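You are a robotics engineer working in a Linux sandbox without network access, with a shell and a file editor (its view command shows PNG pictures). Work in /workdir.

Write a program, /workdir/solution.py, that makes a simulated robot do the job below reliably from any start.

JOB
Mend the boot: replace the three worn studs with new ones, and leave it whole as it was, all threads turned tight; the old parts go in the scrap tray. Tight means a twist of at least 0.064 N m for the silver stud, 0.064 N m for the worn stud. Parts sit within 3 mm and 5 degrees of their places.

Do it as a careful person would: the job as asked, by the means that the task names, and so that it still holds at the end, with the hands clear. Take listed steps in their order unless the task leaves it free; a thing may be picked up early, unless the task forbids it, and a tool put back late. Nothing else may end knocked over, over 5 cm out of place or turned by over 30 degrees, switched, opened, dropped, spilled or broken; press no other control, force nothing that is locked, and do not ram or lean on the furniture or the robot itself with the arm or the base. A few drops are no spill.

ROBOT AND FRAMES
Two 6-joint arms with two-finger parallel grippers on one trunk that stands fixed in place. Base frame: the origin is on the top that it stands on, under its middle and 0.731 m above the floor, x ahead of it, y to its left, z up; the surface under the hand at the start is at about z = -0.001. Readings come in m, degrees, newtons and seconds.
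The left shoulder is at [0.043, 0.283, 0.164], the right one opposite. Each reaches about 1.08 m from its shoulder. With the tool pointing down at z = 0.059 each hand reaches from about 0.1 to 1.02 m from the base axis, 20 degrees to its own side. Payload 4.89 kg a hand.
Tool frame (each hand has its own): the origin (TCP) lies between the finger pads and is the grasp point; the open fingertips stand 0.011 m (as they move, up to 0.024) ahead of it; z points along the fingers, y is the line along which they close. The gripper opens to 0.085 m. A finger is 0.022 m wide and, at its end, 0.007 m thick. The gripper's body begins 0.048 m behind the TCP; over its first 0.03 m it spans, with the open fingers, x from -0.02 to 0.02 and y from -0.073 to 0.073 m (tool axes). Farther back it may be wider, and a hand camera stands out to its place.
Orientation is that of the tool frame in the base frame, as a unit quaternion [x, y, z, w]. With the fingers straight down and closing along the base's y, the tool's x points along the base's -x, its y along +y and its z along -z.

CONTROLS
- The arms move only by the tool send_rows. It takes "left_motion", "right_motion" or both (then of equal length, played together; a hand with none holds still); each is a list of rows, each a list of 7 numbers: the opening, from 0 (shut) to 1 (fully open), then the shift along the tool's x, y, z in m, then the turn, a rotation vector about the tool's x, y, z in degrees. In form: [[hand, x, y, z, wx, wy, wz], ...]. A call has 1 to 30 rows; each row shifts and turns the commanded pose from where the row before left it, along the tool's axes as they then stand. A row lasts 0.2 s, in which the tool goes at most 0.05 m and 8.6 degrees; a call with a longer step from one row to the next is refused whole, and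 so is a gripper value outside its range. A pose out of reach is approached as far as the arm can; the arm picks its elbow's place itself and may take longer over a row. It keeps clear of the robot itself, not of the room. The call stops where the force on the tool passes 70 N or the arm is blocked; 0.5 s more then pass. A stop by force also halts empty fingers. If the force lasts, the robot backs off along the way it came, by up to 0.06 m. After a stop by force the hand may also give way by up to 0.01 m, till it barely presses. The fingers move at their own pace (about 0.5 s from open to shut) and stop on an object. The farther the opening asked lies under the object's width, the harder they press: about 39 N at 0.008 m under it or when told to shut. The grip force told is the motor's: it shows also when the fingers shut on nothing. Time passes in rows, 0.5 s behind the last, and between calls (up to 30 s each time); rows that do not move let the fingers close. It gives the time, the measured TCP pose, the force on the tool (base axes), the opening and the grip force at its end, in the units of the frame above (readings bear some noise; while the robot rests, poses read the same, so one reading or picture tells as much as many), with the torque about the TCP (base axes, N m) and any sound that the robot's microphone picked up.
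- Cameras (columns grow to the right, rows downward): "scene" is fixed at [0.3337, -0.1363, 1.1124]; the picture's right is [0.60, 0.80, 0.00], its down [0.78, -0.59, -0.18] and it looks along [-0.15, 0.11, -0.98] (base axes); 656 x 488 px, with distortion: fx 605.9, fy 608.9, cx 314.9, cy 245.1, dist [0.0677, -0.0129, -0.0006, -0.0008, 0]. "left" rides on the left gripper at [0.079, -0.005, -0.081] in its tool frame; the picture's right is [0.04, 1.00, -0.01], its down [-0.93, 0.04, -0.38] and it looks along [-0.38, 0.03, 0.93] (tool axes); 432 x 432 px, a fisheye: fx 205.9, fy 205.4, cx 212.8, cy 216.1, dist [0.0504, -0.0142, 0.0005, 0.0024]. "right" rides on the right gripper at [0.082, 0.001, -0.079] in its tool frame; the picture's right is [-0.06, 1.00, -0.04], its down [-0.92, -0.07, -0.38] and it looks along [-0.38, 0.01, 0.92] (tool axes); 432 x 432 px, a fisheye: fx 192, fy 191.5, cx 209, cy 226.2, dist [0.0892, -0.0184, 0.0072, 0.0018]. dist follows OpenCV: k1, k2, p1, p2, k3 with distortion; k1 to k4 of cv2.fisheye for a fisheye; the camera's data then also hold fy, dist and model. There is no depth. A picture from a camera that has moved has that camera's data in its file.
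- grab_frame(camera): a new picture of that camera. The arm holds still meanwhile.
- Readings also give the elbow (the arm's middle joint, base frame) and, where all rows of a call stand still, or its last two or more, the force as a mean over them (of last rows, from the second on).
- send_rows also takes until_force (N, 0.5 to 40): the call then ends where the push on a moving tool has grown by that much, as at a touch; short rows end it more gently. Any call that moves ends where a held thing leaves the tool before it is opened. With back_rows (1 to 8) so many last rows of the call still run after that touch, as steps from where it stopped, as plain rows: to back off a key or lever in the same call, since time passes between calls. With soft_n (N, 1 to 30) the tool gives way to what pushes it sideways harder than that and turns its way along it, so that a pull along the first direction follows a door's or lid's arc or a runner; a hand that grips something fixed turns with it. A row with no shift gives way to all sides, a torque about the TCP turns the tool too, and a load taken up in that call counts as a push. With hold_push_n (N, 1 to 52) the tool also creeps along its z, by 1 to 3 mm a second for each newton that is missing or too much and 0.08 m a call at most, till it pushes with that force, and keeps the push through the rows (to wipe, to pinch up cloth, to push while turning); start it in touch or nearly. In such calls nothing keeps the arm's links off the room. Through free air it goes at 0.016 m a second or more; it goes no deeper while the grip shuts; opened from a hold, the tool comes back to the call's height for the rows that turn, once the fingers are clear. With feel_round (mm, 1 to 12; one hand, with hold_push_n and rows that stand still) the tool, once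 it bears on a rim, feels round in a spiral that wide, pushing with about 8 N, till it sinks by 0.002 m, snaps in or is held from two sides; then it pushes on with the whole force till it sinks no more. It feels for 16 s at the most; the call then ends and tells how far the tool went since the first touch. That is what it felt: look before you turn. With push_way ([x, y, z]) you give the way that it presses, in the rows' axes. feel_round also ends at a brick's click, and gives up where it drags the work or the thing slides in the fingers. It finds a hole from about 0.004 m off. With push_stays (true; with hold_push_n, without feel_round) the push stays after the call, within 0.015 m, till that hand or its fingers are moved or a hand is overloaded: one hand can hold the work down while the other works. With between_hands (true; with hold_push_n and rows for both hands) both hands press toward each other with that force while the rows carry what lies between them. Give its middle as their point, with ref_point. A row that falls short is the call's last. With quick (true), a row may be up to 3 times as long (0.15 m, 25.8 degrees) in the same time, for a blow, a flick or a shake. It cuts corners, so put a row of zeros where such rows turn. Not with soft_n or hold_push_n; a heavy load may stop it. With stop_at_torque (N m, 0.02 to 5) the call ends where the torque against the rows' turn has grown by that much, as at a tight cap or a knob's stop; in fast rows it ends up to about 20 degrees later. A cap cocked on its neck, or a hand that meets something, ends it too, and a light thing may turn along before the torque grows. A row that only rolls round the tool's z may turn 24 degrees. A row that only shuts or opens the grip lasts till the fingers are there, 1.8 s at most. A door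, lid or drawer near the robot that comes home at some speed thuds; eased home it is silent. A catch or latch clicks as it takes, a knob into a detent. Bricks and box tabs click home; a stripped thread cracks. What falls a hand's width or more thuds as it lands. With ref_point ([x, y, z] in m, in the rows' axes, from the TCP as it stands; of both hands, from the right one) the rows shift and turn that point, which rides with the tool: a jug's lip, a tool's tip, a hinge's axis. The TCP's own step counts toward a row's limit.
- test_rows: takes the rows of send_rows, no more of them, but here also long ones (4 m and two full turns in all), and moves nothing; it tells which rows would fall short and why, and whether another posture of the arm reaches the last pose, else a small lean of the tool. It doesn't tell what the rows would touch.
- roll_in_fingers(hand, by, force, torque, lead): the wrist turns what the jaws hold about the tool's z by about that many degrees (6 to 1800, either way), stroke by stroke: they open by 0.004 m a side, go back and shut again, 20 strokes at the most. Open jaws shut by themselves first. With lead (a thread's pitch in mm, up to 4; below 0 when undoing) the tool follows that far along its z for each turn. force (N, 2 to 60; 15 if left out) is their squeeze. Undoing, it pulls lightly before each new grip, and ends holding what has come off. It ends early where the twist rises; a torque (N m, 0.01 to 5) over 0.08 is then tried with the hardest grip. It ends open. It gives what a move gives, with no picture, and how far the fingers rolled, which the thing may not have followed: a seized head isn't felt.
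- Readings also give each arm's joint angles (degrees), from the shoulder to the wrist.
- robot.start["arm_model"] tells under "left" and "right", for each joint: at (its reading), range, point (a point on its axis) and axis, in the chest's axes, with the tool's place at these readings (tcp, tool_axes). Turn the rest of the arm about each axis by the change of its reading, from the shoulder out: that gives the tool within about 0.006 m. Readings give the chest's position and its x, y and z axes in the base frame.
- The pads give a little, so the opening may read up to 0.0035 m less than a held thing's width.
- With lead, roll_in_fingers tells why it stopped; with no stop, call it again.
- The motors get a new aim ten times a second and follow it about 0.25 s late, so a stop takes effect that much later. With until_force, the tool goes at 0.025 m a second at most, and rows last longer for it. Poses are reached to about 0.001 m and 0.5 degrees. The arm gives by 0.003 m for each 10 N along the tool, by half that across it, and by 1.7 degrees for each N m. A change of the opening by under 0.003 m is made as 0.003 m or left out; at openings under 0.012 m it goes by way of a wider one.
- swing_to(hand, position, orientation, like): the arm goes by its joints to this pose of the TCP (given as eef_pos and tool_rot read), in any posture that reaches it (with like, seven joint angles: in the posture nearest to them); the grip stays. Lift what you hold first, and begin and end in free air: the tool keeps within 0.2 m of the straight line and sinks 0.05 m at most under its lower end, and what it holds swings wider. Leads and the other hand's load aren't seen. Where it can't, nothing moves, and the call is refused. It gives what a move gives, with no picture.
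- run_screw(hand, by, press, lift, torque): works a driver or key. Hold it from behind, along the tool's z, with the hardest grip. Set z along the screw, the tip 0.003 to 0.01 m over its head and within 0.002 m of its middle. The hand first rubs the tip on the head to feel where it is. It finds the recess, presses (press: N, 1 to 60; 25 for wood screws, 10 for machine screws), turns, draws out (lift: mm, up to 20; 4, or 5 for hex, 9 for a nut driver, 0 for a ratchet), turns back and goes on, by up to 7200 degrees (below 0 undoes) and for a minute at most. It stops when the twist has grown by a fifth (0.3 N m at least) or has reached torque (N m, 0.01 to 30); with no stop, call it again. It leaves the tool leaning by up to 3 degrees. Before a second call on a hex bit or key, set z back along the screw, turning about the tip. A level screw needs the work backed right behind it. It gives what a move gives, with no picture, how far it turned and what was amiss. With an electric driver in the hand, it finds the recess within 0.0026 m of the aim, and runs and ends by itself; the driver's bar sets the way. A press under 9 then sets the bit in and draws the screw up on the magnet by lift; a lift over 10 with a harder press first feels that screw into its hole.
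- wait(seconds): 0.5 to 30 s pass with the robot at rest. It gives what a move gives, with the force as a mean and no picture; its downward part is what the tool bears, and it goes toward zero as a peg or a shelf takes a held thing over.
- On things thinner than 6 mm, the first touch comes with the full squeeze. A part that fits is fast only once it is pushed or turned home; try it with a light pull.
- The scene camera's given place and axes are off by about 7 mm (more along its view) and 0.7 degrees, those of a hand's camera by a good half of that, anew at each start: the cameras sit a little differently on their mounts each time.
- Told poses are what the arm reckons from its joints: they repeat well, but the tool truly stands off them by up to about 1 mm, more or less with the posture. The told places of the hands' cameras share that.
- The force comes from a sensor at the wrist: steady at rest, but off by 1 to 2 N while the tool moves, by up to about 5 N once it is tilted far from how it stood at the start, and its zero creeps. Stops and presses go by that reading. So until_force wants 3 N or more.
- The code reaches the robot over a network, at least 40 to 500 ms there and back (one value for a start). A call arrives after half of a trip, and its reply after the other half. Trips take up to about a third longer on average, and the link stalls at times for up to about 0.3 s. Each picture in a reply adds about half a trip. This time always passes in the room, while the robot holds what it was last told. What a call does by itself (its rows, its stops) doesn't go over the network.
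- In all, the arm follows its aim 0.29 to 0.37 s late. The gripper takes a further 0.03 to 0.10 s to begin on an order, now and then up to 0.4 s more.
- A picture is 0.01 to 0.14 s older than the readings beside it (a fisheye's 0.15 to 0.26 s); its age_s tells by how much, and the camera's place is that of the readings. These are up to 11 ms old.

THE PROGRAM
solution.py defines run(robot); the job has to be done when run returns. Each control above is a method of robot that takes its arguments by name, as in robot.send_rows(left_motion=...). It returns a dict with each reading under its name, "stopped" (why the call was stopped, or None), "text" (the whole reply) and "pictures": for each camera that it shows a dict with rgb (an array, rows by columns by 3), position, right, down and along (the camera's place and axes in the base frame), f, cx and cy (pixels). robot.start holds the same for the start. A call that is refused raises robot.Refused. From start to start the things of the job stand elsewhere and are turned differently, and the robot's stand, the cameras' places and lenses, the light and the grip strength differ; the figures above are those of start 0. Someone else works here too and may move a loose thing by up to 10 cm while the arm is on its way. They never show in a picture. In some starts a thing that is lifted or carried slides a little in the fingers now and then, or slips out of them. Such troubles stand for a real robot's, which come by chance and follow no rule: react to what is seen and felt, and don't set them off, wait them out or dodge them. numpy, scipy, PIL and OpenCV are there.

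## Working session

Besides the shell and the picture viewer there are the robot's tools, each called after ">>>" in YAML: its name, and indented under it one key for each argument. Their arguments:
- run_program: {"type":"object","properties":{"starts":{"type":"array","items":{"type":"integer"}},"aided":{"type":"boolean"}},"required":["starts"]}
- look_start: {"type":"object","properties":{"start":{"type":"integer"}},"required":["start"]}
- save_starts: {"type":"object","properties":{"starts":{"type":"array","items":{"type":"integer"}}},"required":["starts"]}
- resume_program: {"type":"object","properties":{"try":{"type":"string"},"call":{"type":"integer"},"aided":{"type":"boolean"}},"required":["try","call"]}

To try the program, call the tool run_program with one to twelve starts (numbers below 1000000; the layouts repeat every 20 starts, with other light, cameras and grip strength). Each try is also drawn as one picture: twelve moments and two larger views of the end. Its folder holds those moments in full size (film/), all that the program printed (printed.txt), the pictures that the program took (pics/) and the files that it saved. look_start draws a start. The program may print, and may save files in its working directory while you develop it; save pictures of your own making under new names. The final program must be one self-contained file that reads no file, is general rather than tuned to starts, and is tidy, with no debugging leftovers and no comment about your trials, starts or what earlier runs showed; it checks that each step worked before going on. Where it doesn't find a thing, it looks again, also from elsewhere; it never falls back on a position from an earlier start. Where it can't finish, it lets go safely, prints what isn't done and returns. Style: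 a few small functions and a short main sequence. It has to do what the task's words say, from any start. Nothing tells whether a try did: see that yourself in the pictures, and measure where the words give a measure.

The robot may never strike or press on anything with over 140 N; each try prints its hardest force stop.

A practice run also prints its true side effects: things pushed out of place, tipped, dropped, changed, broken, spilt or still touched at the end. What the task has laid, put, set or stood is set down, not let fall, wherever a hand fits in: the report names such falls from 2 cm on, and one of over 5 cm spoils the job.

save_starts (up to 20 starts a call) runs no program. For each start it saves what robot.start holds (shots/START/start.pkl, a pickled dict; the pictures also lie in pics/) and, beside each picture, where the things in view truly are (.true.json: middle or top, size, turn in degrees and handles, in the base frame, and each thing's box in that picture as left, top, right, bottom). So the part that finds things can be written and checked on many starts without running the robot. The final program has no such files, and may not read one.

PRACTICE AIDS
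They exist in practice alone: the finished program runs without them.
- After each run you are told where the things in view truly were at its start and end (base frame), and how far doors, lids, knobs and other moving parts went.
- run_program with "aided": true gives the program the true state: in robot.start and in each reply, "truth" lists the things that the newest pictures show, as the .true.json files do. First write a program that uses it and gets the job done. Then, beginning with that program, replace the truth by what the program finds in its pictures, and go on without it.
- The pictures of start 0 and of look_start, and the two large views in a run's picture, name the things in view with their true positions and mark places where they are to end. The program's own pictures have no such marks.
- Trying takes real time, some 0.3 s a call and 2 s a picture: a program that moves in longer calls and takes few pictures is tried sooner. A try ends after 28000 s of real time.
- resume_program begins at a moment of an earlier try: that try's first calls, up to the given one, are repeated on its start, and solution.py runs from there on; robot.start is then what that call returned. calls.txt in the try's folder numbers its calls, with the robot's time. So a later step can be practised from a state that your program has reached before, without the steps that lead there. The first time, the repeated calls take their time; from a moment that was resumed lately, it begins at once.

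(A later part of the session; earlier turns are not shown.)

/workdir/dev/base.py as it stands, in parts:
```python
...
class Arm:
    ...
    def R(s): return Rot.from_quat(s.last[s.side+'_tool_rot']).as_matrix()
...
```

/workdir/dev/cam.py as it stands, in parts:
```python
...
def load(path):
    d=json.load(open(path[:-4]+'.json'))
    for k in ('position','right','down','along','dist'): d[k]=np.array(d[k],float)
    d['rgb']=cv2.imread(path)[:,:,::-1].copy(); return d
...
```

View /workdir/tmp/a.png

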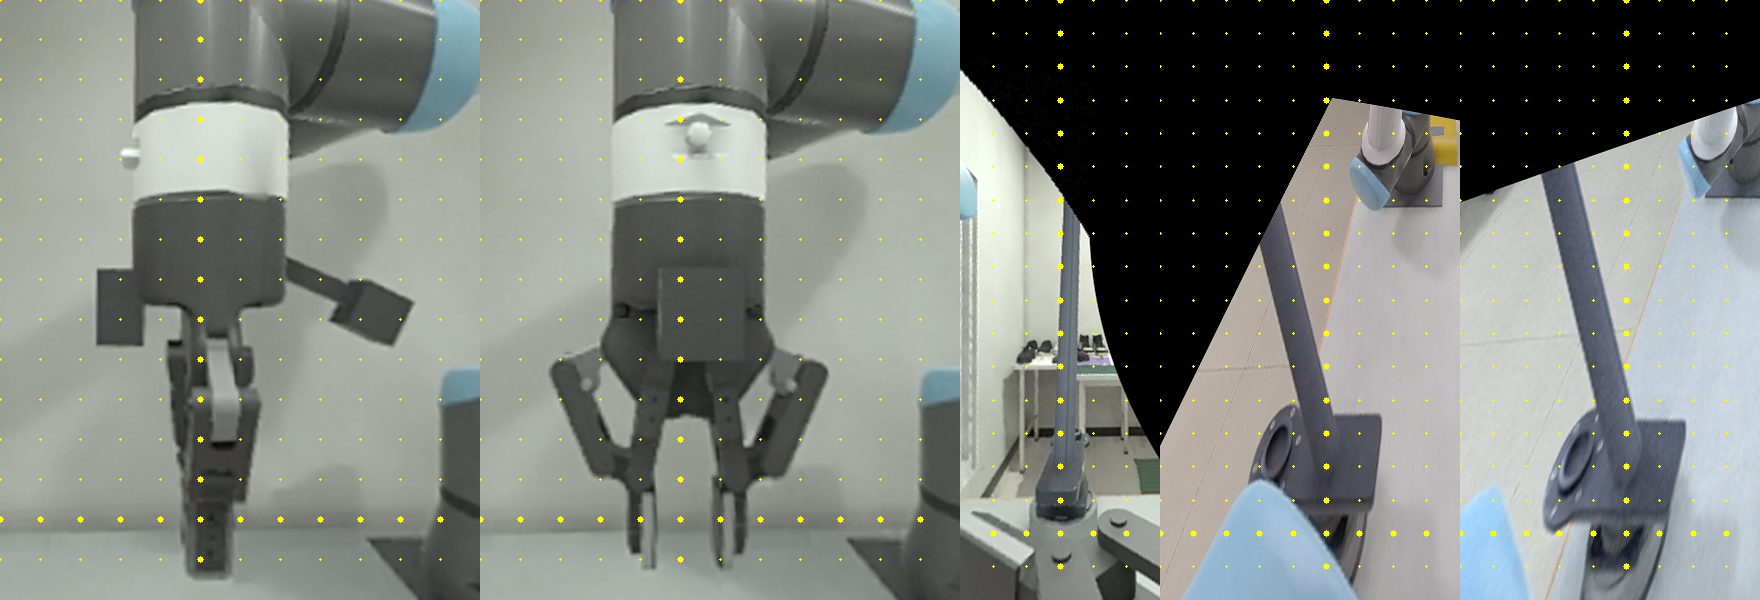

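```bash
cd /workdir; mkdir -p src; cat > src/00_head.py <<'EOF'
"""Replace the three worn studs of an upturned boot.

The right arm is stowed upright and the left arm does the work. Each worn stud is unscrewed and set
in the scrap tray. A new stud that lies on its side is first stood in the stud block, so that it can
be taken from above, screwed in and tightened. Lengths are in metres and angles in degrees.
"""
import cv2
import numpy as np
from scipy import ndimage, optimize
from scipy.spatial.transform import Rotation

EOF
cat > src/10_geom.py <<'EOF'
# A stud's frame has its origin under the hexagon, z towards the tip and x through a corner.
FLATS, CORNERS, HEX_HEIGHT, STUD_HEIGHT = 0.0153, 0.0177, 0.009, 0.018
THREAD_LENGTH, PITCH = 0.006, 0.0008
BLOCK_SIZE, BLOCK_HOLES = (0.15, 0.05, 0.018), (-0.05, 0.0, 0.05)
TRAY_SIZE, TRAY_FLOOR = (0.13, 0.09, 0.022), 0.004
SEAT_HEIGHT = 0.147
SEATS = np.array([[-0.098, -0.0205], [-0.098, 0.0205], [0.0284, -0.0292], [0.0284, 0.0292],
                  [0.088, -0.0258], [0.088, 0.0202]])

FINGERTIP = 0.0215                      # ahead of the TCP while the jaws are on a stud
WIDE, LOOSE, HOLD = 0.030, 0.024, 0.009  # openings: to approach, between strokes, to hold
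X, Y, Z = np.eye(3)
DOWN = np.diag([-1.0, 1.0, -1.0])


class Setback(Exception):
    """A step did not work out."""


# ---------------------------------------------------------------- geometry

def turn(axis, angle):
    return Rotation.from_rotvec(np.radians(angle) * axis).as_matrix()


def pose(position=(0, 0, 0), rotation=np.eye(3)):
    frame = np.eye(4)
    frame[:3, :3], frame[:3, 3] = rotation, position
    return frame


def spun(axis, angle):
    return pose(rotation=turn(axis, angle))


def lifted(frame, height):
    return pose(height * Z) @ frame


def apply(frame, points):
    return np.asarray(points) @ frame[:3, :3].T + frame[:3, 3]


def heading(vector):
    return np.degrees(np.arctan2(vector[1], vector[0]))


def gap(a, b):
    """Level distance between two points."""
    return np.hypot(a[0] - b[0], a[1] - b[1])


def between(a, b, share):
    swing = Rotation.from_matrix(a[:3, :3].T @ b[:3, :3]).as_rotvec()
    return pose(a[:3, 3] + share * (b[:3, 3] - a[:3, 3]),
                a[:3, :3] @ Rotation.from_rotvec(share * swing).as_matrix())


def beads(a, b, radius, count):
    """Spheres (x, y, z, radius) along a line."""
    return np.column_stack([np.linspace(a, b, count), np.full(count, radius)])


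def box(frame, low, high):
    low, high = np.array(low, float), np.array(high, float)
    return np.linalg.inv(frame @ pose((low + high) / 2)), (high - low) / 2


def clearance(spheres, boxes):
    """For each sphere, the distance to the nearest box."""
    frames, halves = np.array([b[0] for b in boxes]), np.array([b[1] for b in boxes])
    local = spheres[:, :3] @ frames[:, :3, :3].transpose(0, 2, 1) + frames[:, None, :3, 3]
    out = np.abs(local) - halves[:, None]
    distance = np.linalg.norm(np.maximum(out, 0), axis=2) + np.minimum(out.max(axis=2), 0)
    return distance.min(axis=0) - spheres[:, 3]


class Linkage:
    """Kinematics of one arm, in the elbow-up posture that it starts in."""

    def __init__(self, start, side):
        model = start["arm_model"][side]
        point, axis = np.array(model["point"]), np.array(model["axis"])
        flat = point - np.outer(point @ axis[1], axis[1])
        self.sign = 1 if side == "right" else -1
        self.base = point[0] + start["chest position"]
        self.upper, self.fore = np.linalg.norm(flat[3] - flat[1]), np.linalg.norm(flat[4] - flat[3])
        self.offset = abs((point[5] - point[0]) @ axis[1])
        self.wrist = abs((point[6] - point[5]) @ axis[5])
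        self.hand = abs((model["tcp"] - point[5]) @ axis[6])
        self.limits = np.array(model["range"])[[0, 1, 3, 4, 5, 6]] + [2, -2]

    def chain(self, q):
        """The tool's pose, the elbow, the forearm's end and the sideways axis of the arm."""
        plane = turn(Z, self.sign * q[0])
        elbow = self.base + plane @ turn(Y, q[1]) @ Z * self.upper
        end = elbow + plane @ turn(Y, q[1] + q[2]) @ Z * self.fore
        wrist = plane @ turn(Y, q[1] + q[2] - q[3])
        axes = wrist @ turn(X, self.sign * (90 - q[4])) @ DOWN @ turn(Z, self.sign * q[5])
        side = self.sign * plane @ Y
        tcp = end + side * self.offset + wrist @ X * self.wrist + axes @ Z * self.hand
        return pose(tcp, axes), elbow, end, side

    def joints(self, tool):
        """The joint angles for a pose of the tool, or None where it is out of reach."""
        centre = tool[:3, 3] - tool[:3, 2] * self.hand - self.base
        if np.hypot(*centre[:2]) < 1.2 * self.offset:
            return None
        yaw = heading(centre) - self.sign * np.degrees(np.arcsin(self.offset / np.hypot(*centre[:2])))
        plane = turn(Z, -yaw)
        pitch, lean, roll = Rotation.from_matrix(plane @ tool[:3, :3] @ DOWN).as_euler("YXZ", degrees=True)
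        ahead, _, up = plane @ centre - turn(Y, pitch) @ X * self.wrist
        cosine = (ahead ** 2 + up ** 2 - self.upper ** 2 - self.fore ** 2) / (2 * self.upper * self.fore)
        if abs(cosine) > 0.96:
            return None
        bend = np.arccos(cosine)
        shoulder = np.degrees(np.arctan2(ahead, up)
                              - np.arctan2(self.fore * np.sin(bend), self.upper + self.fore * cosine))
        q = np.array([self.sign * yaw, shoulder, np.degrees(bend), shoulder + np.degrees(bend) - pitch,
                      90 - self.sign * lean, -self.sign * roll])
        return q if np.all((q > self.limits[:, 0]) & (q < self.limits[:, 1])) else None

    def spheres(self, q):
        tool, elbow, end, side = self.chain(q)
        knuckle, centre = end + side * self.offset, apply(tool, -Z * self.hand)
        return np.vstack([beads(self.base + side * self.offset, elbow + side * self.offset, 0.08, 6),
                          beads(elbow, elbow, 0.075, 1), beads(elbow, end, 0.05, 8),
                          beads(end - side * 0.02, knuckle, 0.053, 4),
                          beads(knuckle + 0.2 * (knuckle - centre), centre, 0.053, 3)])


def hand_spheres(opening, camera):
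    """Spheres that cover the gripper and its camera, in the tool's frame; the fingertips first."""
    half = opening / 2
    tips = [[x, s * (half + 0.0035), FINGERTIP - 0.0035, 0.004] for s in (-1, 1) for x in (-0.0075, 0, 0.0075)]
    fingers = [[x, s * (half + 0.007), z, 0.008] for s in (-1, 1) for x in (-0.004, 0.004) for z in (0.008, -0.005)]
    links = [[0, s * y, z, 0.02] for s in (-1, 1) for y, z in ((0.032, -0.03), (0.044, -0.05), (0.054, -0.072))]
    body = [[0, 0, z, 0.044] for z in (-0.09, -0.125, -0.16, -0.2, -0.26)]
    plug = [[-0.052, y, z, 0.009] for y in (-0.015, 0.015) for z in (-0.092, -0.12)]
    return np.array(tips + fingers + links + body + plug + [[*apply(camera, -0.02 * Z), 0.027]])


EOF
cat > dev/feas.py <<'EOF'
exec(open('src/00_head.py').read()); exec(open('src/10_geom.py').read())
import pickle,json
np.set_printoptions(precision=3,suppress=True,linewidth=200)
for i in range(20):
    s=pickle.load(open(f'shots/{i}/start.pkl','rb'))
    L=Linkage(s,'left'); R=Linkage(s,'right')
    tool=pose(s['left_eef_pos'],Rotation.from_quat(s['left_tool_rot']).as_matrix())
    if i==0:
        print(L.__dict__); print(L.joints(tool),s['left_joint angles']); print(L.chain(L.joints(tool))[0]-tool)
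        t=pose([0.2503,-0.1906,0.0797],turn(Z,0)@DOWN); print(R.joints(t))
    p=s['pictures']['left']; cam=np.linalg.inv(tool)@pose(p['position'],np.array([p['right'],p['down'],p['along']]).T)
    H=hand_spheres(0.028,cam)
    T=[]
    for c in ('scene','left','right'): T+=json.load(open(f'shots/{i}/pics/000_{c}.true.json'))['things']
    sc=json.load(open(f'shots/{i}/pics/000_scene.true.json'))['things']
    ly=[t for t in sc if t['name']=='silver stud' and t['tilt']==90]; z0=ly[0]['foot_top_z'][0]
    st=[t for t in sc if t['name']=='silver stud' and t['tilt']==0 and t['centre'][2]<0.1][0]
    w=np.array([t['centre'] for t in sc if t['name']=='worn stud']); by=[t['yaw'] for t in sc if t['name']=='worn stud'][0]
    boot=pose([0,0,z0],turn(Z,by)); boot[:2,3]=w[:,:2].mean(0)-turn(Z,by)[:2,:2]@SEATS[[0,3,4]].mean(0)
    tr=[t for t in T if t['name']=='scrap tray' and 'top' in t][0]; tray=pose([*tr['top'][:2],z0],turn(Z,tr['yaw']))
    I=pose()
    fixed=[box(boot,(-0.142,-0.05,0.06),(0.142,0.05,0.166)),box(boot,(-0.142,-0.045,0.0),(0.0,0.045,0.1)),box(boot,(-0.11,-0.06,0),(0.11,0.06,0.015)),
      box(tray,(-0.065,-0.045,0),(0.065,0.045,0.022)),box(I,(-0.07,-0.055,-0.02),(0.05,0.055,0.06)),box(I,(-0.11,-0.03,0.0),(0.085,0.03,0.13)),box(pose([0,0,0.12],turn(Y,-14)),(-0.025,-0.025,0),(0.025,0.025,0.9)),
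      box(I,(0.6,-1,0),(1,1,1)),box(I,(-1,-1,0),(1,-0.5,1))]
    for a in (0,30,60): fixed.append(box(pose([0.06,-0.42,0],turn(Z,a)),(-0.055,-0.055,0),(0.055,0.055,0.24)))
    fixed+= [box(I,(-0.15,-0.49,0.09),(0.06,-0.35,0.7)),box(I,(-0.15,-0.49,0.5),(0.12,-0.33,1.2))]
    table=[box(I,(-1,-1,z0-1),(1,1,z0))]
    def room(tool):
        q=L.joints(tool)
        if q is None: return -99
        h=np.column_stack([apply(tool,H[:,:3]),H[:,3]])
        a=L.spheres(q)
        return round(1000*min(clearance(np.vstack([h,a]),fixed).min(),clearance(np.vstack([h[14:],a]),table).min()))
    print('start',i,'cam',cam[:3,3])
    for t in ly:
        out=[]
        for d in (t['yaw'],t['yaw']+180):
            out.append([room(pose([*t['centre'][:2],z0+0.001],turn(Z,d+180)@DOWN@turn(Y,-al))@pose([-0.011*np.sign(al),0,-FINGERTIP])) for al in (25,30,35,-50,0)])
        print('   lying',t['centre'],t['yaw'],out)
    for al in (25,30):
        print('   place',al,[room(pose([*st['centre'][:2],z0+0.029],turn(Z,az)@DOWN@turn(Y,90-al))@pose([0,0,-FINGERTIP])) for az in range(-60,181,20)])
    print('   spin',min(room(L.chain([*L.joints(pose([*st['centre'][:2],z0+0.041],turn(Z,-60)@DOWN))[:5],r])[0]) for r in range(-170,171,20)),[min(room(L.chain([*L.joints(pose([*p[:2],z0+0.21],turn(Z,-60)@DOWN))[:5],r])[0]) for r in range(-170,171,20)) for p in w])
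EOF
python3 dev/feas.py
```

```text
{'sign': -1, 'base': array([0.06 , 0.42 , 0.164]), 'upper': np.float64(0.4249952878187795), 'fore': np.float64(0.39198788972770643), 'offset': np.float64(0.13402482999999998), 'wrist': np.float64(0.10001927999999995), 'hand': np.float64(0.24207588), 'limits': array([[-168.,  168.],
       [ -93.,  110.],
       [   4.,  162.],
       [ -64.,  271.],
       [-168.,  168.],
       [-173.,  173.]])}
[ 7.202  7.067 82.8   89.867 90.     7.202] [7.2, 7.0, 0.0, 82.9, 89.9, 90.0, 7.2]
[[ 0. -0.  0. -0.]
 [ 0. -0.  0.  0.]
 [ 0.  0.  0.  0.]
 [ 0.  0.  0.  0.]]
[ 23.578 -19.437 147.746 128.309  90.     23.578]
start 0 cam [ 0.078 -0.005 -0.08 ]
   lying [0.16, -0.243, 0.006] -74.0 [[-99, -99, -99, -99, -99], [-17, -34, -49, -10, 32]]
   lying [0.154, -0.125, 0.006] -16.0 [[27, 21, 15, -53, 32], [-29, -47, -61, 4, 32]]
   place 25 [-99, 15, -12, -9, -1, -27, -98, -87, -91, -99, -78, -62, -11]
   place 30 [32, 20, 3, 7, 10, -24, -87, -86, -83, -99, -73, -62, -11]
   spin 3 [22, 22, 22]
start 1 cam [ 0.078 -0.003 -0.079]
   lying [0.133, -0.222, -0.001] 175.0 [[19, 15, 13, 17, 32], [31, 19, 6, 9, 32]]
   lying [0.176, -0.339, -0.001] -174.0 [[-55, -55, -57, 12, -23], [27, 16, 5, -62, 3]]
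   place 25 [-99, -99, -1, -1, -1, -52, -85, -90, -93, -99, -75, -35, -22]
   place 30 [-99, -99, 10, 10, 9, -41, -100, -79, -85, -99, -57, -26, -12]
   spin -7 [22, 22, 22]
start 2 cam [ 0.078 -0.006 -0.078]
   lying [0.137, -0.179, 0.006] 25.0 [[20, 16, 5, 20, 32], [32, 31, 27, -25, 32]]
   lying [0.257, -0.276, 0.006] 9.0 [[16, 15, 13, -14, 18], [22, 20, 6, 7, 18]]
   place 25 [-99, 10, 10, -1, -1, -46, -90, -81, -91, -99, -79, -54, 0]
   place 30 [16, 15, 15, 10, 10, -39, -97, -80, -84, -99, -80, -48, 8]
   spin 18 [22, 22, 22]
start 3 cam [ 0.077 -0.003 -0.078]
   lying [0.095, -0.067, 0.004] 41.0 [[-24, -25, -26, -11, -24], [-43, -44, -29, -58, -24]]
   lying [0.139, -0.206, 0.004] -168.0 [[27, 21, 20, -6, 32], [26, 22, 19, 21, 32]]
   place 25 [-99, -99, 14, -1, -1, -50, -79, -86, -91, -99, -68, -30, -16]
   place 30 [-99, -99, 19, 10, 10, -50, -97, -77, -86, -99, -52, -16, -8]
   spin 19 [22, 22, 22]
start 4 cam [ 0.083  0.004 -0.078]
   lying [0.165, -0.347, 0.002] -100.0 [[-39, -36, -99, -98, -15], [-11, -28, -46, -99, -2]]
   lying [0.192, -0.195, 0.002] 56.0 [[-41, -46, -54, -60, -44], [31, 12, -9, -80, -8]]
   place 25 [-99, -99, -99, -39, -4, -17, -79, -86, -93, -99, -38, -31, -38]
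   place 30 [-99, -99, -99, -24, 9, -20, -84, -101, -86, -99, -44, -17, -25]
   spin -4 [22, 22, 22]
start 5 cam [ 0.076 -0.    -0.08 ]
   lying [0.18, -0.328, 0.002] -105.0 [[-30, -38, -44, -83, -2], [-8, -24, -42, -99, 22]]
   lying [0.164, -0.291, 0.002] -49.0 [[12, 14, 18, -26, 19], [-10, -29, -45, -99, 19]]
   place 25 [16, -1, -1, -1, -1, -30, -100, -87, -79, -99, -77, -72, -24]
   place 30 [20, 10, 10, 10, 5, -26, -85, -85, -76, -99, -77, -75, -24]
   spin -5 [22, 22, 22]
start 6 cam [ 0.075 -0.004 -0.078]
   lying [0.119, -0.007, 0.006] -16.0 [[-45, -45, -54, -59, -30], [-46, -54, -63, -69, -40]]
   lying [0.123, -0.243, 0.006] 151.0 [[3, -6, -14, 23, 32], [32, 31, 29, -36, 32]]
   place 25 [8, -1, -1, -1, -1, -47, -92, -91, -81, -99, -80, -74, -22]
   place 30 [15, 10, 10, 10, 10, -35, -93, -82, -77, -99, -72, -76, -17]
   spin 9 [22, 22, 22]
start 7 cam [ 0.087 -0.003 -0.083]
   lying [0.157, 0.053, 0.0] -57.0 [[-99, -99, -99, -99, -99], [1, 6, -99, -44, -6]]
   lying [0.154, -0.283, 0.0] -160.0 [[-21, -33, -35, 18, 3], [32, 31, 28, -53, 32]]
   place 25 [21, 5, -1, -1, -1, -26, -99, -87, -92, -99, -73, -75, -27]
   place 30 [30, 13, 10, 10, 10, -22, -87, -86, -83, -99, -76, -78, -27]
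   spin 1 [22, 22, 22]
start 8 cam [ 0.08  -0.007 -0.079]
   lying [0.127, -0.061, 0.005] 106.0 [[-16, -28, -23, -9, -14], [-99, -99, -99, -36, -7]]
   lying [0.184, -0.296, 0.005] 34.0 [[23, 16, 3, -93, 32], [-40, -60, -72, -33, -11]]
   place 25 [-99, -1, -1, -1, -1, -39, -88, -91, -90, -99, -79, -56, -2]
   place 30 [11, 10, 10, 10, 7, -32, -99, -81, -84, -99, -79, -55, 0]
   spin -11 [22, 22, 22]
start 9 cam [ 0.081  0.    -0.08 ]
   lying [0.229, -0.339, 0.007] 83.0 [[-11, -27, -45, -99, 32], [1, -15, -99, -93, 32]]
   lying [0.183, -0.177, 0.007] -147.0 [[32, 31, 26, -56, 32], [-14, -18, -18, 8, 5]]
   place 25 [-99, -99, -26, -24, 10, -41, -91, -88, -76, -99, -74, -51, -16]
   place 30 [-99, -99, -12, -9, 14, -29, -87, -85, -75, -99, -74, -35, -2]
   spin 2 [22, 22, 22]
start 10 cam [ 0.085 -0.001 -0.084]
   lying [0.085, -0.153, 0.005] -149.0 [[10, 22, 27, -84, 7], [-44, -46, -54, 23, -45]]
   lying [0.084, -0.113, 0.005] 71.0 [[-17, -21, -38, -4, -5], [16, 20, 25, -43, -5]]
   place 25 [-99, -99, -1, -1, -1, -48, -71, -83, -99, -83, -69, -24, -5]
   place 30 [-99, 12, 10, 10, 10, -54, -88, -75, -99, -81, -48, -9, 2]
   spin -15 [22, 22, 22]
start 11 cam [ 0.075 -0.004 -0.08 ]
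   lying [0.181, -0.111, 0.001] 33.0 [[-45, -37, -46, 23, -25], [19, 13, 11, -53, 7]]
   lying [0.136, -0.231, 0.001] -40.0 [[32, 31, 24, -67, 32], [-13, -31, -42, 23, 32]]
   place 25 [-1, -1, -1, -1, -13, -26, -92, -88, -68, -99, -58, -82, -49]
   place 30 [10, 10, 10, 10, -11, -22, -79, -88, -64, -99, -54, -80, -49]
   spin -14 [22, 22, 22]
start 12 cam [ 0.074 -0.002 -0.077]
   lying [0.141, -0.17, 0.002] 123.0 [[-15, -27, -30, 23, 32], [32, 31, 27, -51, 32]]
   lying [0.225, -0.193, 0.002] -109.0 [[21, 21, 20, -88, 21], [-6, -19, -36, -20, 21]]
   place 25 [20, -1, -1, -1, -1, -46, -97, -90, -79, -99, -77, -76, -24]
   place 30 [24, 10, 10, 10, 10, -37, -92, -82, -77, -99, -76, -79, -22]
   spin 9 [22, 22, 22]
start 13 cam [ 0.077 -0.004 -0.079]
   lying [0.157, 0.048, 0.002] -126.0 [[-6, -9, -18, -37, -3], [9, 6, -4, -32, 20]]
   lying [0.123, -0.226, 0.002] 65.0 [[-3, -18, -35, -89, 32], [-26, -42, -53, -86, 13]]
   place 25 [10, -1, -1, -1, -4, -51, -90, -60, -47, -99, -81, -66, -16]
   place 30 [14, 10, 10, 10, -4, -52, -90, -62, -52, -99, -77, -69, -15]
   spin -9 [22, 22, 22]
start 14 cam [ 0.081 -0.006 -0.081]
   lying [0.38, 0.001, -0.002] -61.0 [[11, 16, 20, -82, -2], [-31, -38, -57, 13, -20]]
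   lying [0.132, 0.046, -0.002] 42.0 [[-33, -33, -37, -75, -11], [-36, -44, -53, -61, -37]]
   place 25 [11, 9, -1, -1, -1, -42, -96, -79, -97, -99, -82, -67, -15]
   place 30 [14, 13, 10, 10, 10, -35, -88, -84, -83, -99, -77, -67, -14]
   spin 28 [22, 22, 22]
start 15 cam [ 0.077 -0.005 -0.077]
   lying [0.043, -0.253, 0.007] 82.0 [[-21, -31, -50, -101, 31], [-56, -77, -90, -87, -19]]
   lying [0.088, -0.238, 0.007] -145.0 [[1, -11, -23, -47, 31], [16, 4, -7, -53, 32]]
   place 25 [9, -1, -1, -1, -1, -51, -86, -87, -97, -99, -75, -65, -8]
   place 30 [17, 10, 10, 10, 10, -40, -101, -79, -84, -99, -71, -67, -2]
   spin 19 [22, 22, 22]
start 16 cam [ 0.085  0.005 -0.081]
   lying [0.401, -0.128, 0.004] -113.0 [[-20, -23, -25, -1, -11], [-1, 1, -9, -30, -11]]
   lying [0.174, -0.117, 0.004] 180.0 [[-13, -32, -50, -82, 5], [-41, -46, -54, -59, -54]]
   place 25 [-99, -99, -99, -99, -1, -40, -76, -90, -92, -99, -26, -58, -68]
   place 30 [-99, -99, -99, -14, 10, -46, -92, -80, -90, -99, -24, -46, -58]
   spin 4 [22, 22, 22]
start 17 cam [ 0.077  0.    -0.08 ]
   lying [0.184, -0.322, 0.002] 47.0 [[10, -2, -15, -83, 18], [-53, -63, -75, -64, -19]]
   lying [0.183, -0.091, 0.002] -121.0 [[9, 12, 17, -40, -3], [-14, -17, -20, 23, -3]]
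   place 25 [-99, -99, -99, -38, -4, -40, -91, -90, -87, -99, -30, -30, -36]
   place 30 [-99, -99, -99, -24, 10, -34, -96, -83, -76, -99, -27, -16, -24]
   spin 6 [22, 22, 22]
start 18 cam [ 0.078 -0.    -0.081]
   lying [0.204, -0.312, 0.0] 155.0 [[23, 17, 10, 23, 32], [32, 31, 29, -20, 32]]
   lying [0.133, 0.029, 0.0] 178.0 [[-43, -43, -44, -84, -26], [-45, -45, -54, -42, -33]]
   place 25 [19, 18, -1, -1, -1, -42, -94, -74, -51, -99, -64, -82, -45]
   place 30 [25, 24, 10, 10, 10, -41, -88, -80, -56, -99, -60, -83, -39]
   spin 11 [22, 22, 22]
start 19 cam [ 0.078  0.001 -0.082]
   lying [0.247, -0.3, 0.004] -16.0 [[32, 31, 29, -13, 32], [29, 18, 9, 23, 32]]
   lying [0.144, -0.201, 0.004] 144.0 [[-24, -42, -59, 23, 32], [32, 31, 29, -77, 32]]
   place 25 [-99, -3, -30, -27, -1, -7, -85, -90, -95, -99, -69, -68, -10]
   place 30 [-99, 9, -15, -12, 10, -9, -84, -98, -82, -99, -65, -54, -4]
   spin 7 [22, 22, 22]
```

```bash
cd /workdir; sed -i 's/    return Rotation.from_rotvec(np.radians(angle) \* axis).as_matrix()/    return cv2.Rodrigues(np.radians(angle) * axis)[0]/' src/10_geom.py
cat > src/20_camera.py <<'EOF'
# ---------------------------------------------------------------- pictures

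class Picture:
    """A camera's picture, with its lens and its place."""

    def __init__(self, data, correction=np.eye(4)):
        self.data = data
        self.rgb = np.asarray(data["rgb"], np.float32)
        axes = Rotation.from_matrix(np.column_stack([data["right"], data["down"], data["along"]]))
        self.told = pose(data["position"], axes.as_matrix())
        self.place = self.told @ correction

    def pixels(self, points, place=None):
        place = self.place if place is None else place
        x, y, z = np.moveaxis((points - place[:3, 3]) @ place[:3, :3], -1, 0)
        k = self.data["dist"]
        if self.data["model"] == "fisheye":
            radius = np.hypot(x, y) + 1e-12
            angle = np.arctan2(radius, z)
            a2 = angle ** 2
            scale = angle * (1 + a2 * (k[0] + a2 * (k[1] + a2 * (k[2] + a2 * k[3])))) / radius
            u, v = x * scale, y * scale
        else:
            x, y = x / z, y / z
            r2 = x * x + y * y
            scale = 1 + r2 * (k[0] + r2 * (k[1] + r2 * k[4]))
            u = x * scale + 2 * k[2] * x * y + k[3] * (r2 + 2 * x * x)
            v = y * scale + k[2] * (r2 + 2 * y * y) + 2 * k[3] * x * y
        return np.stack([self.data["f"] * u + self.data["cx"], self.data["fy"] * v + self.data["cy"]], -1)

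    def at(self, points, image=None):
        """The picture's values at a two-dimensional array of points."""
        where = self.pixels(points).astype(np.float32)
        return cv2.remap(self.rgb if image is None else image, where, None, cv2.INTER_LINEAR)


def grid(frame, half_x, half_y, step):
    """Points of a frame's xy plane, x along the rows."""
    x, y = np.meshgrid(*(np.arange(-round(h / step), round(h / step) + 1) * step for h in (half_x, half_y)),
                       indexing="ij")
    return apply(frame, np.dstack([x, y, 0 * x]))


EOF
cat > src/40_arm.py <<'EOF'
# ---------------------------------------------------------------- moving

class Arm:
    """One arm: its readings and its moves."""

    def __init__(self, robot, side):
        self.robot, self.side, self.reply = robot, side, robot.start
        self.linkage = Linkage(robot.start, side)
        self.opening = min(self.width, 0.085)
        self.camera = np.linalg.inv(self.tool) @ Picture(robot.start["pictures"][side]).told
        self.correction = np.eye(4)

    def read(self, name):
        return np.array(self.reply[f"{self.side}_{name}"])

    @property
    def tool(self):
        return pose(self.read("eef_pos"), Rotation.from_quat(self.read("tool_rot")).as_matrix())

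    @property
    def joints(self):
        return self.read("joint angles")[[0, 1, 3, 4, 5, 6]]

    @property
    def width(self):
        return float(self.read("gripper_width"))

    @property
    def force(self):
        return self.read("mean force" if f"{self.side}_mean force" in self.reply else "ft_force")

    @property
    def roll(self):
        """The wrist's angle, growing as a stud is screwed in."""
        return self.linkage.sign * self.joints[5]

    @property
    def holding(self):
        return self.read("finger_force") > 4 and self.width > self.opening + 0.002

    def row(self, shift=(0, 0, 0), swing=(0, 0, 0)):
        return [round(self.opening / 0.085, 4), *map(float, shift), *map(float, swing)]

    def jaws(self, opening):
        self.opening = opening
        return [self.row()]

    def twist(self, angle, advance=0.0, pace=23.5):
        """Rows that roll the tool about its axis."""
        count = max(1, int(np.ceil(abs(angle) / pace)))
        steps = np.diff(np.round(np.linspace(0, advance, count + 1), 4))
        return [self.row((0, 0, step), (0, 0, angle / count)) for step in steps]

    def send(self, rows, **options):
        """Play the rows; returns why they were stopped, or None."""
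        for first in range(0, len(rows), 30):
            self.reply = self.robot.send_rows(**{f"{self.side}_motion": rows[first:first + 30]}, **options)
            if self.reply["stopped"]:
                return self.reply["stopped"]
        return None

    def rows_through(self, path, step=0.045, pace=8.0):
        """Rows through a list of poses, in the steps of 0.1 mm that the controls take."""
        rows, here = [], self.tool
        for start, goal in zip([here] + path, path):
            count = int(np.ceil(row_count(start, goal, step, pace) + 1e-6))
            for i in range(count):
                move = np.linalg.inv(here) @ between(start, goal, (i + 1) / count)
                shift = np.round(move[:3, 3], 4)
                swing = np.round(Rotation.from_matrix(move[:3, :3]).as_rotvec(degrees=True), 2)
                here = here @ pose(shift, Rotation.from_rotvec(swing, degrees=True).as_matrix())
                rows.append(self.row(shift, swing))
        return rows

    def follow(self, path, step=0.045):
        stop = self.send(self.rows_through(path, step))
        if stop:
            raise Setback(stop)

    def settle(self, goal, tolerance=0.00025):
        """Move to a nearby pose and work off what the arm falls short or overshoots."""
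        self.follow([goal], 0.01)
        for _ in range(3):
            if np.abs(self.tool[:3, 3] - goal[:3, 3]).max() > tolerance:
                self.follow([between(self.tool, goal, 0.6)])

    def touch(self, depth, force=3.0):
        """Sink until something is met; returns whether it was."""
        return bool(self.send(self.rows_through([lifted(self.tool, -depth)], 0.001), until_force=force))

    def sweep(self, start, goal):
        """Poses, each within a row of the last, along a straight line in joint space."""
        count = int(np.abs(goal - start).max() / 0.8) + 2
        fine = [self.linkage.chain(q)[0] for q in np.linspace(start, goal, count)]
        path = [fine[0]]
        for this, following in zip(fine[1:], fine[2:]):
            if row_count(path[-1], following) > 0.97:
                path.append(this)
        return path[1:] + [fine[-1]]

    def look(self):
        self.reply = self.robot.wait(seconds=0.5)
        return Picture(self.robot.grab_frame(camera=self.side)["pictures"][self.side], self.correction)


def row_count(a, b, step=0.045, pace=8.0):
    angle = np.degrees(np.arccos(np.clip((np.trace(a[:3, :3].T @ b[:3, :3]) - 1) / 2, -1, 1)))
    return max(np.linalg.norm(b[:3, 3] - a[:3, 3]) / step, angle / pace)


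def stow(arm):
    """Draw the spare arm in, stand it upright and turn its shoulder away from the work."""
    for q in ([0, -5, 85, 80, 90, 0], [0, -25, 100, 75, 90, 0], [0, -25, 50, 25, 90, 90],
              [0, 0, 18, 18, 90, 90], [90, 0, 18, 18, 90, 90]):
        arm.follow(arm.sweep(arm.joints, np.array(q, float)))
    if np.abs(arm.joints - q).max() > 5:
        raise Setback("the spare arm did not reach its place")


EOF
cat > dev/log.py <<'EOF'
import time, pickle
np.set_printoptions(precision=4,suppress=True,linewidth=200)
class Logged:
    def __init__(s,robot,verbose=True):
        s.r=robot; s.start=robot.start; s.Refused=robot.Refused; s.n=0; s.t0=time.time(); s.truth=robot.start.get('truth'); s.verbose=verbose
    def __getattr__(s,name):
        def call(**kw):
            rep=getattr(s.r,name)(**kw); s.n+=1
            if name=='grab_frame':
                s.truth=rep.get('truth',s.truth); return rep
            if 'clock' not in rep: return rep
            k='right' if 'right_motion' in kw else 'left'
            extra=[l[:150] for l in rep['text'].split('\n') if not l.startswith(('left_','right_','chest','clock','right joints','left joints','stops so')) and 'changed by as much' not in l]
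            opts={a:b for a,b in kw.items() if 'motion' not in a}
            if (s.verbose and name!='wait') or extra:
                print(f"  #{s.n} t={rep['clock']}/{time.time()-s.t0:.0f} {k[0]}{len(kw.get(k+'_motion',[]))} {opts or ''} p={rep[k+'_eef_pos']} F={rep.get(k+'_mean force',rep[k+'_ft_force'])} Tz={rep[k+'_wrist_torque'][2]} w={rep[k+'_gripper_width']} gf={rep[k+'_finger_force']} j6={rep[k+'_joint angles'][6]}"+(' STOP' if rep['stopped'] else '')+(' >> '+' | '.join(extra) if extra else ''),flush=True)
            return rep
        return call
def true_frames(T):
    ly=[t for t in T if t['name']=='silver stud' and t['tilt']>60]; z0=ly[0]['foot_top_z'][0]
    st=[t for t in T if t['name']=='silver stud' and t['tilt']==0 and t['centre'][2]<0.1][0]
    w=np.array([t['centre'] for t in T if t['name']=='worn stud']); by=[t['yaw'] for t in T if t['name']=='worn stud'][0]
    boot=pose([0,0,z0],turn(Z,by)); boot[:2,3]=w[:,:2].mean(0)-turn(Z,by)[:2,:2]@SEATS[[0,3,4]].mean(0)
    tr=[t for t in T if t['name']=='scrap tray' and 'top' in t][0]; tray=pose([*tr['top'][:2],z0],turn(Z,tr['yaw']))
    return z0,boot,tray,st,ly
EOF
cat > dev/e1.py <<'EOF'
def run(robot):
    robot=Logged(robot)
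    z0,boot,tray,st,ly=true_frames(robot.truth)
    r=Arm(robot,'right'); a=Arm(robot,'left')
    stow(r); robot.grab_frame(camera='scene')
    def go(p,R):
        q=a.linkage.joints(pose(p,R)); print(q)
        a.follow(a.sweep(a.joints,q)); a.look()
    go([0.3,-0.1,0.3],DOWN)
    go([0.42,0.0,0.25],DOWN@turn(Y,30))
    go([0.40,0.0,0.04],turn(Z,-55)@DOWN@turn(Y,60))
    go([0.42,0.0,0.25],turn(Z,-55)@DOWN@turn(Y,30))
    go([0.3,-0.15,0.25],turn(Z,-55)@DOWN@turn(Y,50))
    go([0.12,-0.14,0.05],turn(Z,-55)@DOWN@turn(Y,50))
    go([0.16,-0.16,0.25],turn(Z,-55)@DOWN@turn(Y,0))
    go([0.14,-0.17,0.045],turn(Z,0)@DOWN@turn(Y,-20))
    go([0.3,-0.17,0.25],turn(Z,0)@DOWN)
    go([0.52,0.07,0.25],turn(Z,0)@DOWN)
    go([0.56,0.07,0.035],turn(Z,0)@DOWN@turn(Y,10))
EOF
cat src/00* src/10* src/20* src/40* dev/log.py dev/e1.py > solution.py
```

```text
(no output)
```

>>> run_program:
  starts: [0]
  aided: true

```text
start 0: the program ran to its end; ended at 50 s after 39 calls; force stops 0; side effects: none; picture: runs/011_start0/film.png
truly, at the start (base frame, m): silver stud middle [0.16, -0.243, 0.006], turned -74.0 degrees; silver stud middle [0.302, 0.173, 0.152], turned -87.0 degrees; silver stud middle [0.258, 0.045, 0.152], turned -87.0 degrees; silver stud middle [0.248, -0.186, 0.023], turned -38.0 degrees; silver stud middle [0.154, -0.125, 0.006], turned -16.0 degrees; silver stud middle [0.31, -0.013, 0.152], turned -87.0 degrees; worn stud middle [0.261, 0.171, 0.152], turned -87.0 degrees; worn stud middle [0.316, 0.047, 0.152], turned -87.0 degrees; worn stud middle [0.264, -0.015, 0.152], turned -87.0 degrees; scrap tray top [0.386, -0.136, 0.003], turned -119.0 degrees; rugby boot middle [0.286, 0.074, 0.072], turned -87.0 degrees
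truly, at the end (base frame, m): silver stud middle [0.16, -0.243, 0.006], turned -74.0 degrees; silver stud middle [0.302, 0.173, 0.152], turned -87.0 degrees; silver stud middle [0.258, 0.045, 0.152], turned -87.0 degrees; silver stud middle [0.248, -0.186, 0.023], turned -38.0 degrees; silver stud middle [0.154, -0.125, 0.006], turned -16.0 degrees; silver stud middle [0.31, -0.013, 0.152], turned -87.0 degrees; worn stud middle [0.261, 0.171, 0.152], turned -87.0 degrees; worn stud middle [0.316, 0.047, 0.152], turned -87.0 degrees; worn stud middle [0.264, -0.015, 0.152], turned -87.0 degrees; scrap tray top [0.386, -0.136, 0.003], turned -119.0 degrees; scrap tray middle [0.386, -0.136, 0.01], turned -119.0 degrees; rugby boot middle [0.286, 0.074, 0.072], turned -87.0 degrees; stud block middle [0.248, -0.186, 0.008], turned -102.0 degrees
  #1 t=1.0/1 r1  p=[0.5092, -0.2857, 0.4138] F=[-0.2, -0.5, -0.8] Tz=0.02 w=0.0852 gf=0.1 j6=0.0
  #2 t=2.5/2 r4  p=[0.3586, -0.286, 0.4078] F=[-0.5, 0.1, -1.4] Tz=0.01 w=0.0852 gf=0.0 j6=-0.1
  #3 t=6.2/4 r13  p=[0.1453, -0.286, 0.6621] F=[-0.2, 0.3, -1.5] Tz=0.02 w=0.0852 gf=0.0 j6=90.1
  #4 t=7.7/5 r4  p=[0.282, -0.2858, 0.7187] F=[-0.8, 0.1, -0.4] Tz=0.01 w=0.0852 gf=0.2 j6=90.2
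  #5 t=11.1/7 r13  p=[-0.0749, -0.2008, 0.7207] F=[-0.3, -0.2, -1.0] Tz=0.01 w=0.0852 gf=0.0 j6=89.8
[51.6894  9.0911 86.9982 96.0892 90.     51.6894]
  #7 t=14.4/10 l12  p=[0.3, -0.1006, 0.2993] F=[0.3, -0.2, -0.5] Tz=0.02 w=0.0852 gf=0.0 j6=51.8
[29.0131 20.3122 78.1736 71.6967 75.9656 25.6552]
  #10 t=17.4/12 l5  p=[0.42, 0.0006, 0.2506] F=[0.3, -1.0, 1.1] Tz=-0.08 w=0.0852 gf=0.0 j6=25.6
[ 41.826   52.3793  64.3588  57.4042 101.3835  -6.6752]
  #13 t=21.2/15 l9  p=[0.3989, -0.0003, 0.0406] F=[0.2, -2.2, 3.3] Tz=-0.11 w=0.0852 gf=0.2 j6=-6.7
[ 38.9305  25.4984  70.2752  66.7525  97.9554 -14.0075]
  #16 t=24.4/18 l6  p=[0.4207, -0.0002, 0.2499] F=[0.2, -0.4, 1.3] Tz=-0.01 w=0.0852 gf=0.0 j6=-14.2
[54.7311 52.6742 28.443  31.1175 90.206  -0.1729]
  #19 t=27.4/21 l5  p=[0.3001, -0.1496, 0.2495] F=[0.6, -1.4, 2.9] Tz=-0.01 w=0.0852 gf=0.0 j6=0.1
[66.2791 45.8277 71.2683 67.6472 81.3829  7.3054]
  #22 t=30.8/23 l7  p=[0.1194, -0.14, 0.0504] F=[0.2, -1.7, 2.7] Tz=-0.06 w=0.0852 gf=0.0 j6=7.4
[ 67.0496  12.3635  90.4693 102.8328  90.      12.0496]
  #25 t=34.3/26 l8  p=[0.16, -0.1604, 0.25] F=[0.0, -0.1, -0.5] Tz=-0.01 w=0.0852 gf=0.0 j6=11.8
[ 77.1341  27.5977 107.2094 139.4406 109.4773  76.3384]
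  #28 t=38.1/29 l9  p=[0.1401, -0.1713, 0.0445] F=[0.3, -0.4, -0.7] Tz=0.06 w=0.0852 gf=0.1 j6=76.2
[ 55.7152  18.9264  81.9467 100.8731  90.      55.7152]
  #31 t=41.5/31 l7  p=[0.2996, -0.1698, 0.2506] F=[-0.4, -0.2, -0.2] Tz=0.0 w=0.0852 gf=0.0 j6=56.1
[ 23.8643  10.9433  92.2088 103.152   90.      23.8643]
  #34 t=45.3/34 l9  p=[0.5215, 0.0681, 0.2491] F=[-0.1, -0.5, -0.4] Tz=0.0 w=0.0852 gf=0.0 j6=23.6
[ 20.8673  31.2937  96.0002 117.9378  86.4537  20.577 ]
  #37 t=48.5/36 l6  p=[0.5601, 0.0695, 0.035] F=[0.0, -0.2, 0.7] Tz=0.01 w=0.0852 gf=0.0 j6=20.6
```

```bash
cd /workdir; P=runs/011_start0/pics; ls $P/*.png | tr '\n' ' '; cat > dev/lib.py <<'EOF'
import glob,json,pickle,sys,os
for _f in sorted(glob.glob('/workdir/src/*.py')): exec(compile(open(_f).read(),_f,'exec'))
np.set_printoptions(precision=4,suppress=True,linewidth=200)
def load(path,corr=np.eye(4)):
    d=json.load(open(path[:-4]+'.json'))
    for k in ('position','right','down','along','dist'): d[k]=np.array(d[k],float)
    d['rgb']=cv2.imread(path)[:,:,::-1].copy(); return Picture(d,corr)
def bgr(im,s=1,g=1.0): 
    im=(255*(np.clip(im,0,255)/255.)**g).astype(np.uint8)
    if im.ndim==2: im=np.dstack([im]*3)
    return cv2.resize(im[:,:,::-1].copy(),None,fx=s,fy=s,interpolation=cv2.INTER_CUBIC)
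def line(im,pic,P,s=1,col=(0,255,0),off=(0,0)):
    P=np.array(P,float); Q=np.vstack([np.linspace(a,b,8) for a,b in zip(P,P[1:])])
    cv2.polylines(im,[np.round(((pic.pixels(Q)-off+0.5)*s-0.5)*16).astype(np.int32)],False,col,1,cv2.LINE_AA,4)
def drawbox(im,pic,b,s=1,col=(0,255,0)):
    F=np.linalg.inv(b[0]); h=b[1]
    for ax in range(3):
        for u in (-1,1):
            for v in (-1,1):
                a=np.roll([-1,u,v],ax)*h; c=np.roll([1,u,v],ax)*h
                line(im,pic,apply(F,[a,c]),s,col)
def sheet(ims,cols,out='tmp/a.png'):
    h=max(i.shape[0] for i in ims); w=max(i.shape[1] for i in ims); rows=(len(ims)+cols-1)//cols
    M=np.zeros((rows*h,cols*w,3),np.uint8)
    for k,i in enumerate(ims): M[k//cols*h:k//cols*h+i.shape[0],k%cols*w:k%cols*w+i.shape[1]]=i
    cv2.imwrite(out,M)
exec(open('/workdir/dev/log.py').read())
EOF
python3 - <<'EOF'
exec(open('dev/lib.py').read())
fs=sorted(glob.glob('runs/011_start0/pics/*left.png'))
boot=pose([0.286,0.074,-0.001],turn(Z,-87)); I=pose()
B=[box(boot,(-0.142,-0.05,0.06),(0.142,0.05,0.142)),box(boot,(-0.11,-0.06,0),(0.11,0.06,0.015)),box(I,(-0.07,-0.055,-0.0),(0.05,0.055,0.06)),box(I,(-0.11,-0.03,0.0),(0.085,0.03,0.13))]
ims=[]
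for k in (3,6,8,11):
    p=load(fs[k]); im=bgr(p.rgb,2,0.7)
    for b in B: drawbox(im,p,b,2)
    ims.append(im[:700])
sheet(ims,2)
EOF
```

```text
runs/011_start0/pics/000_left.png runs/011_start0/pics/000_right.png runs/011_start0/pics/000_scene.png runs/011_start0/pics/007_scene.png runs/011_start0/pics/010_left.png runs/011_start0/pics/014_left.png runs/011_start0/pics/017_left.png runs/011_start0/pics/021_left.png runs/011_start0/pics/024_left.png runs/011_start0/pics/028_left.png runs/011_start0/pics/031_left.png runs/011_start0/pics/035_left.png runs/011_start0/pics/038_left.png runs/011_start0/pics/042_left.png runs/011_start0/pics/045_left.png 
```

View /workdir/tmp/a.png

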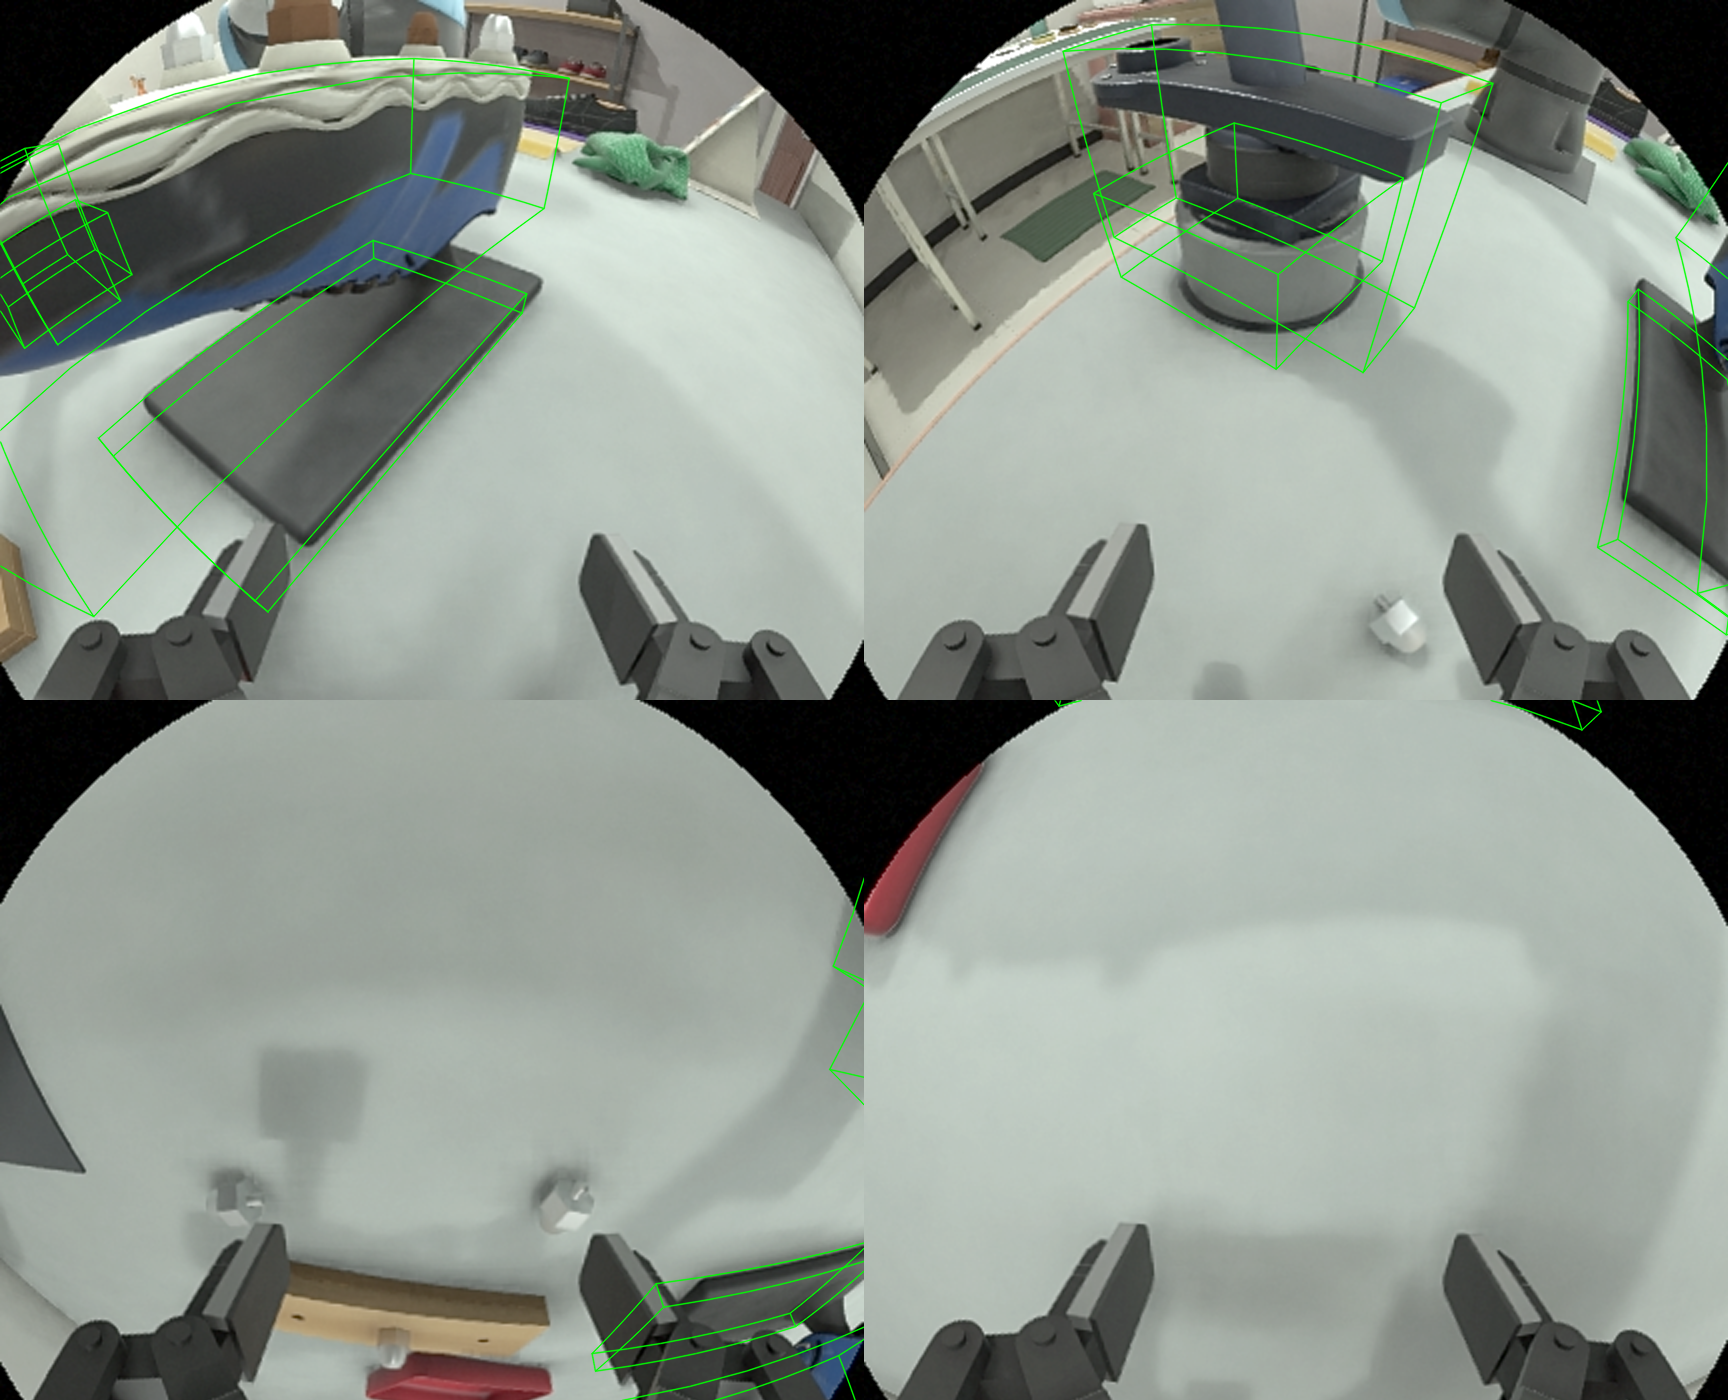

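```bash
cd /workdir; python3 - <<'EOF'
exec(open('dev/lib.py').read())
fs=sorted(glob.glob('runs/011_start0/pics/*left.png'))
boot=pose([0.286,0.074,-0.001],turn(Z,-87)); I=pose()
def o(p,F,hx,hy,st=0.0006):
    im=bgr(p.at(grid(F,hx,hy,st)),1,0.7)
    for a in np.arange(-0.2,0.21,0.02):
        for b in np.arange(-0.2,0.21,0.02):
            cv2.circle(im,(round(b/st)+im.shape[1]//2,round(a/st)+im.shape[0]//2),3 if abs(a)<1e-6 or abs(b)<1e-6 else 1,(0,0,255),-1)
    return im
ims=[o(load(fs[10]),lifted(boot,0.141),0.16,0.08),o(load(fs[3]),lifted(boot,0.01),0.16,0.08),o(load(fs[3]),boot@pose([0,0.0,0.08],turn(X,90)),0.16,0.08),o(load(fs[7]),lifted(I,0.11),0.16,0.08),o(load(fs[6]),pose([0,-0.0,0.08],turn(X,90)),0.16,0.08),o(load(fs[7]),pose([0.06,-0.42,0]),0.16,0.13)]
sheet([np.hstack(ims)],1)
EOF
```

```text
(no output)
```

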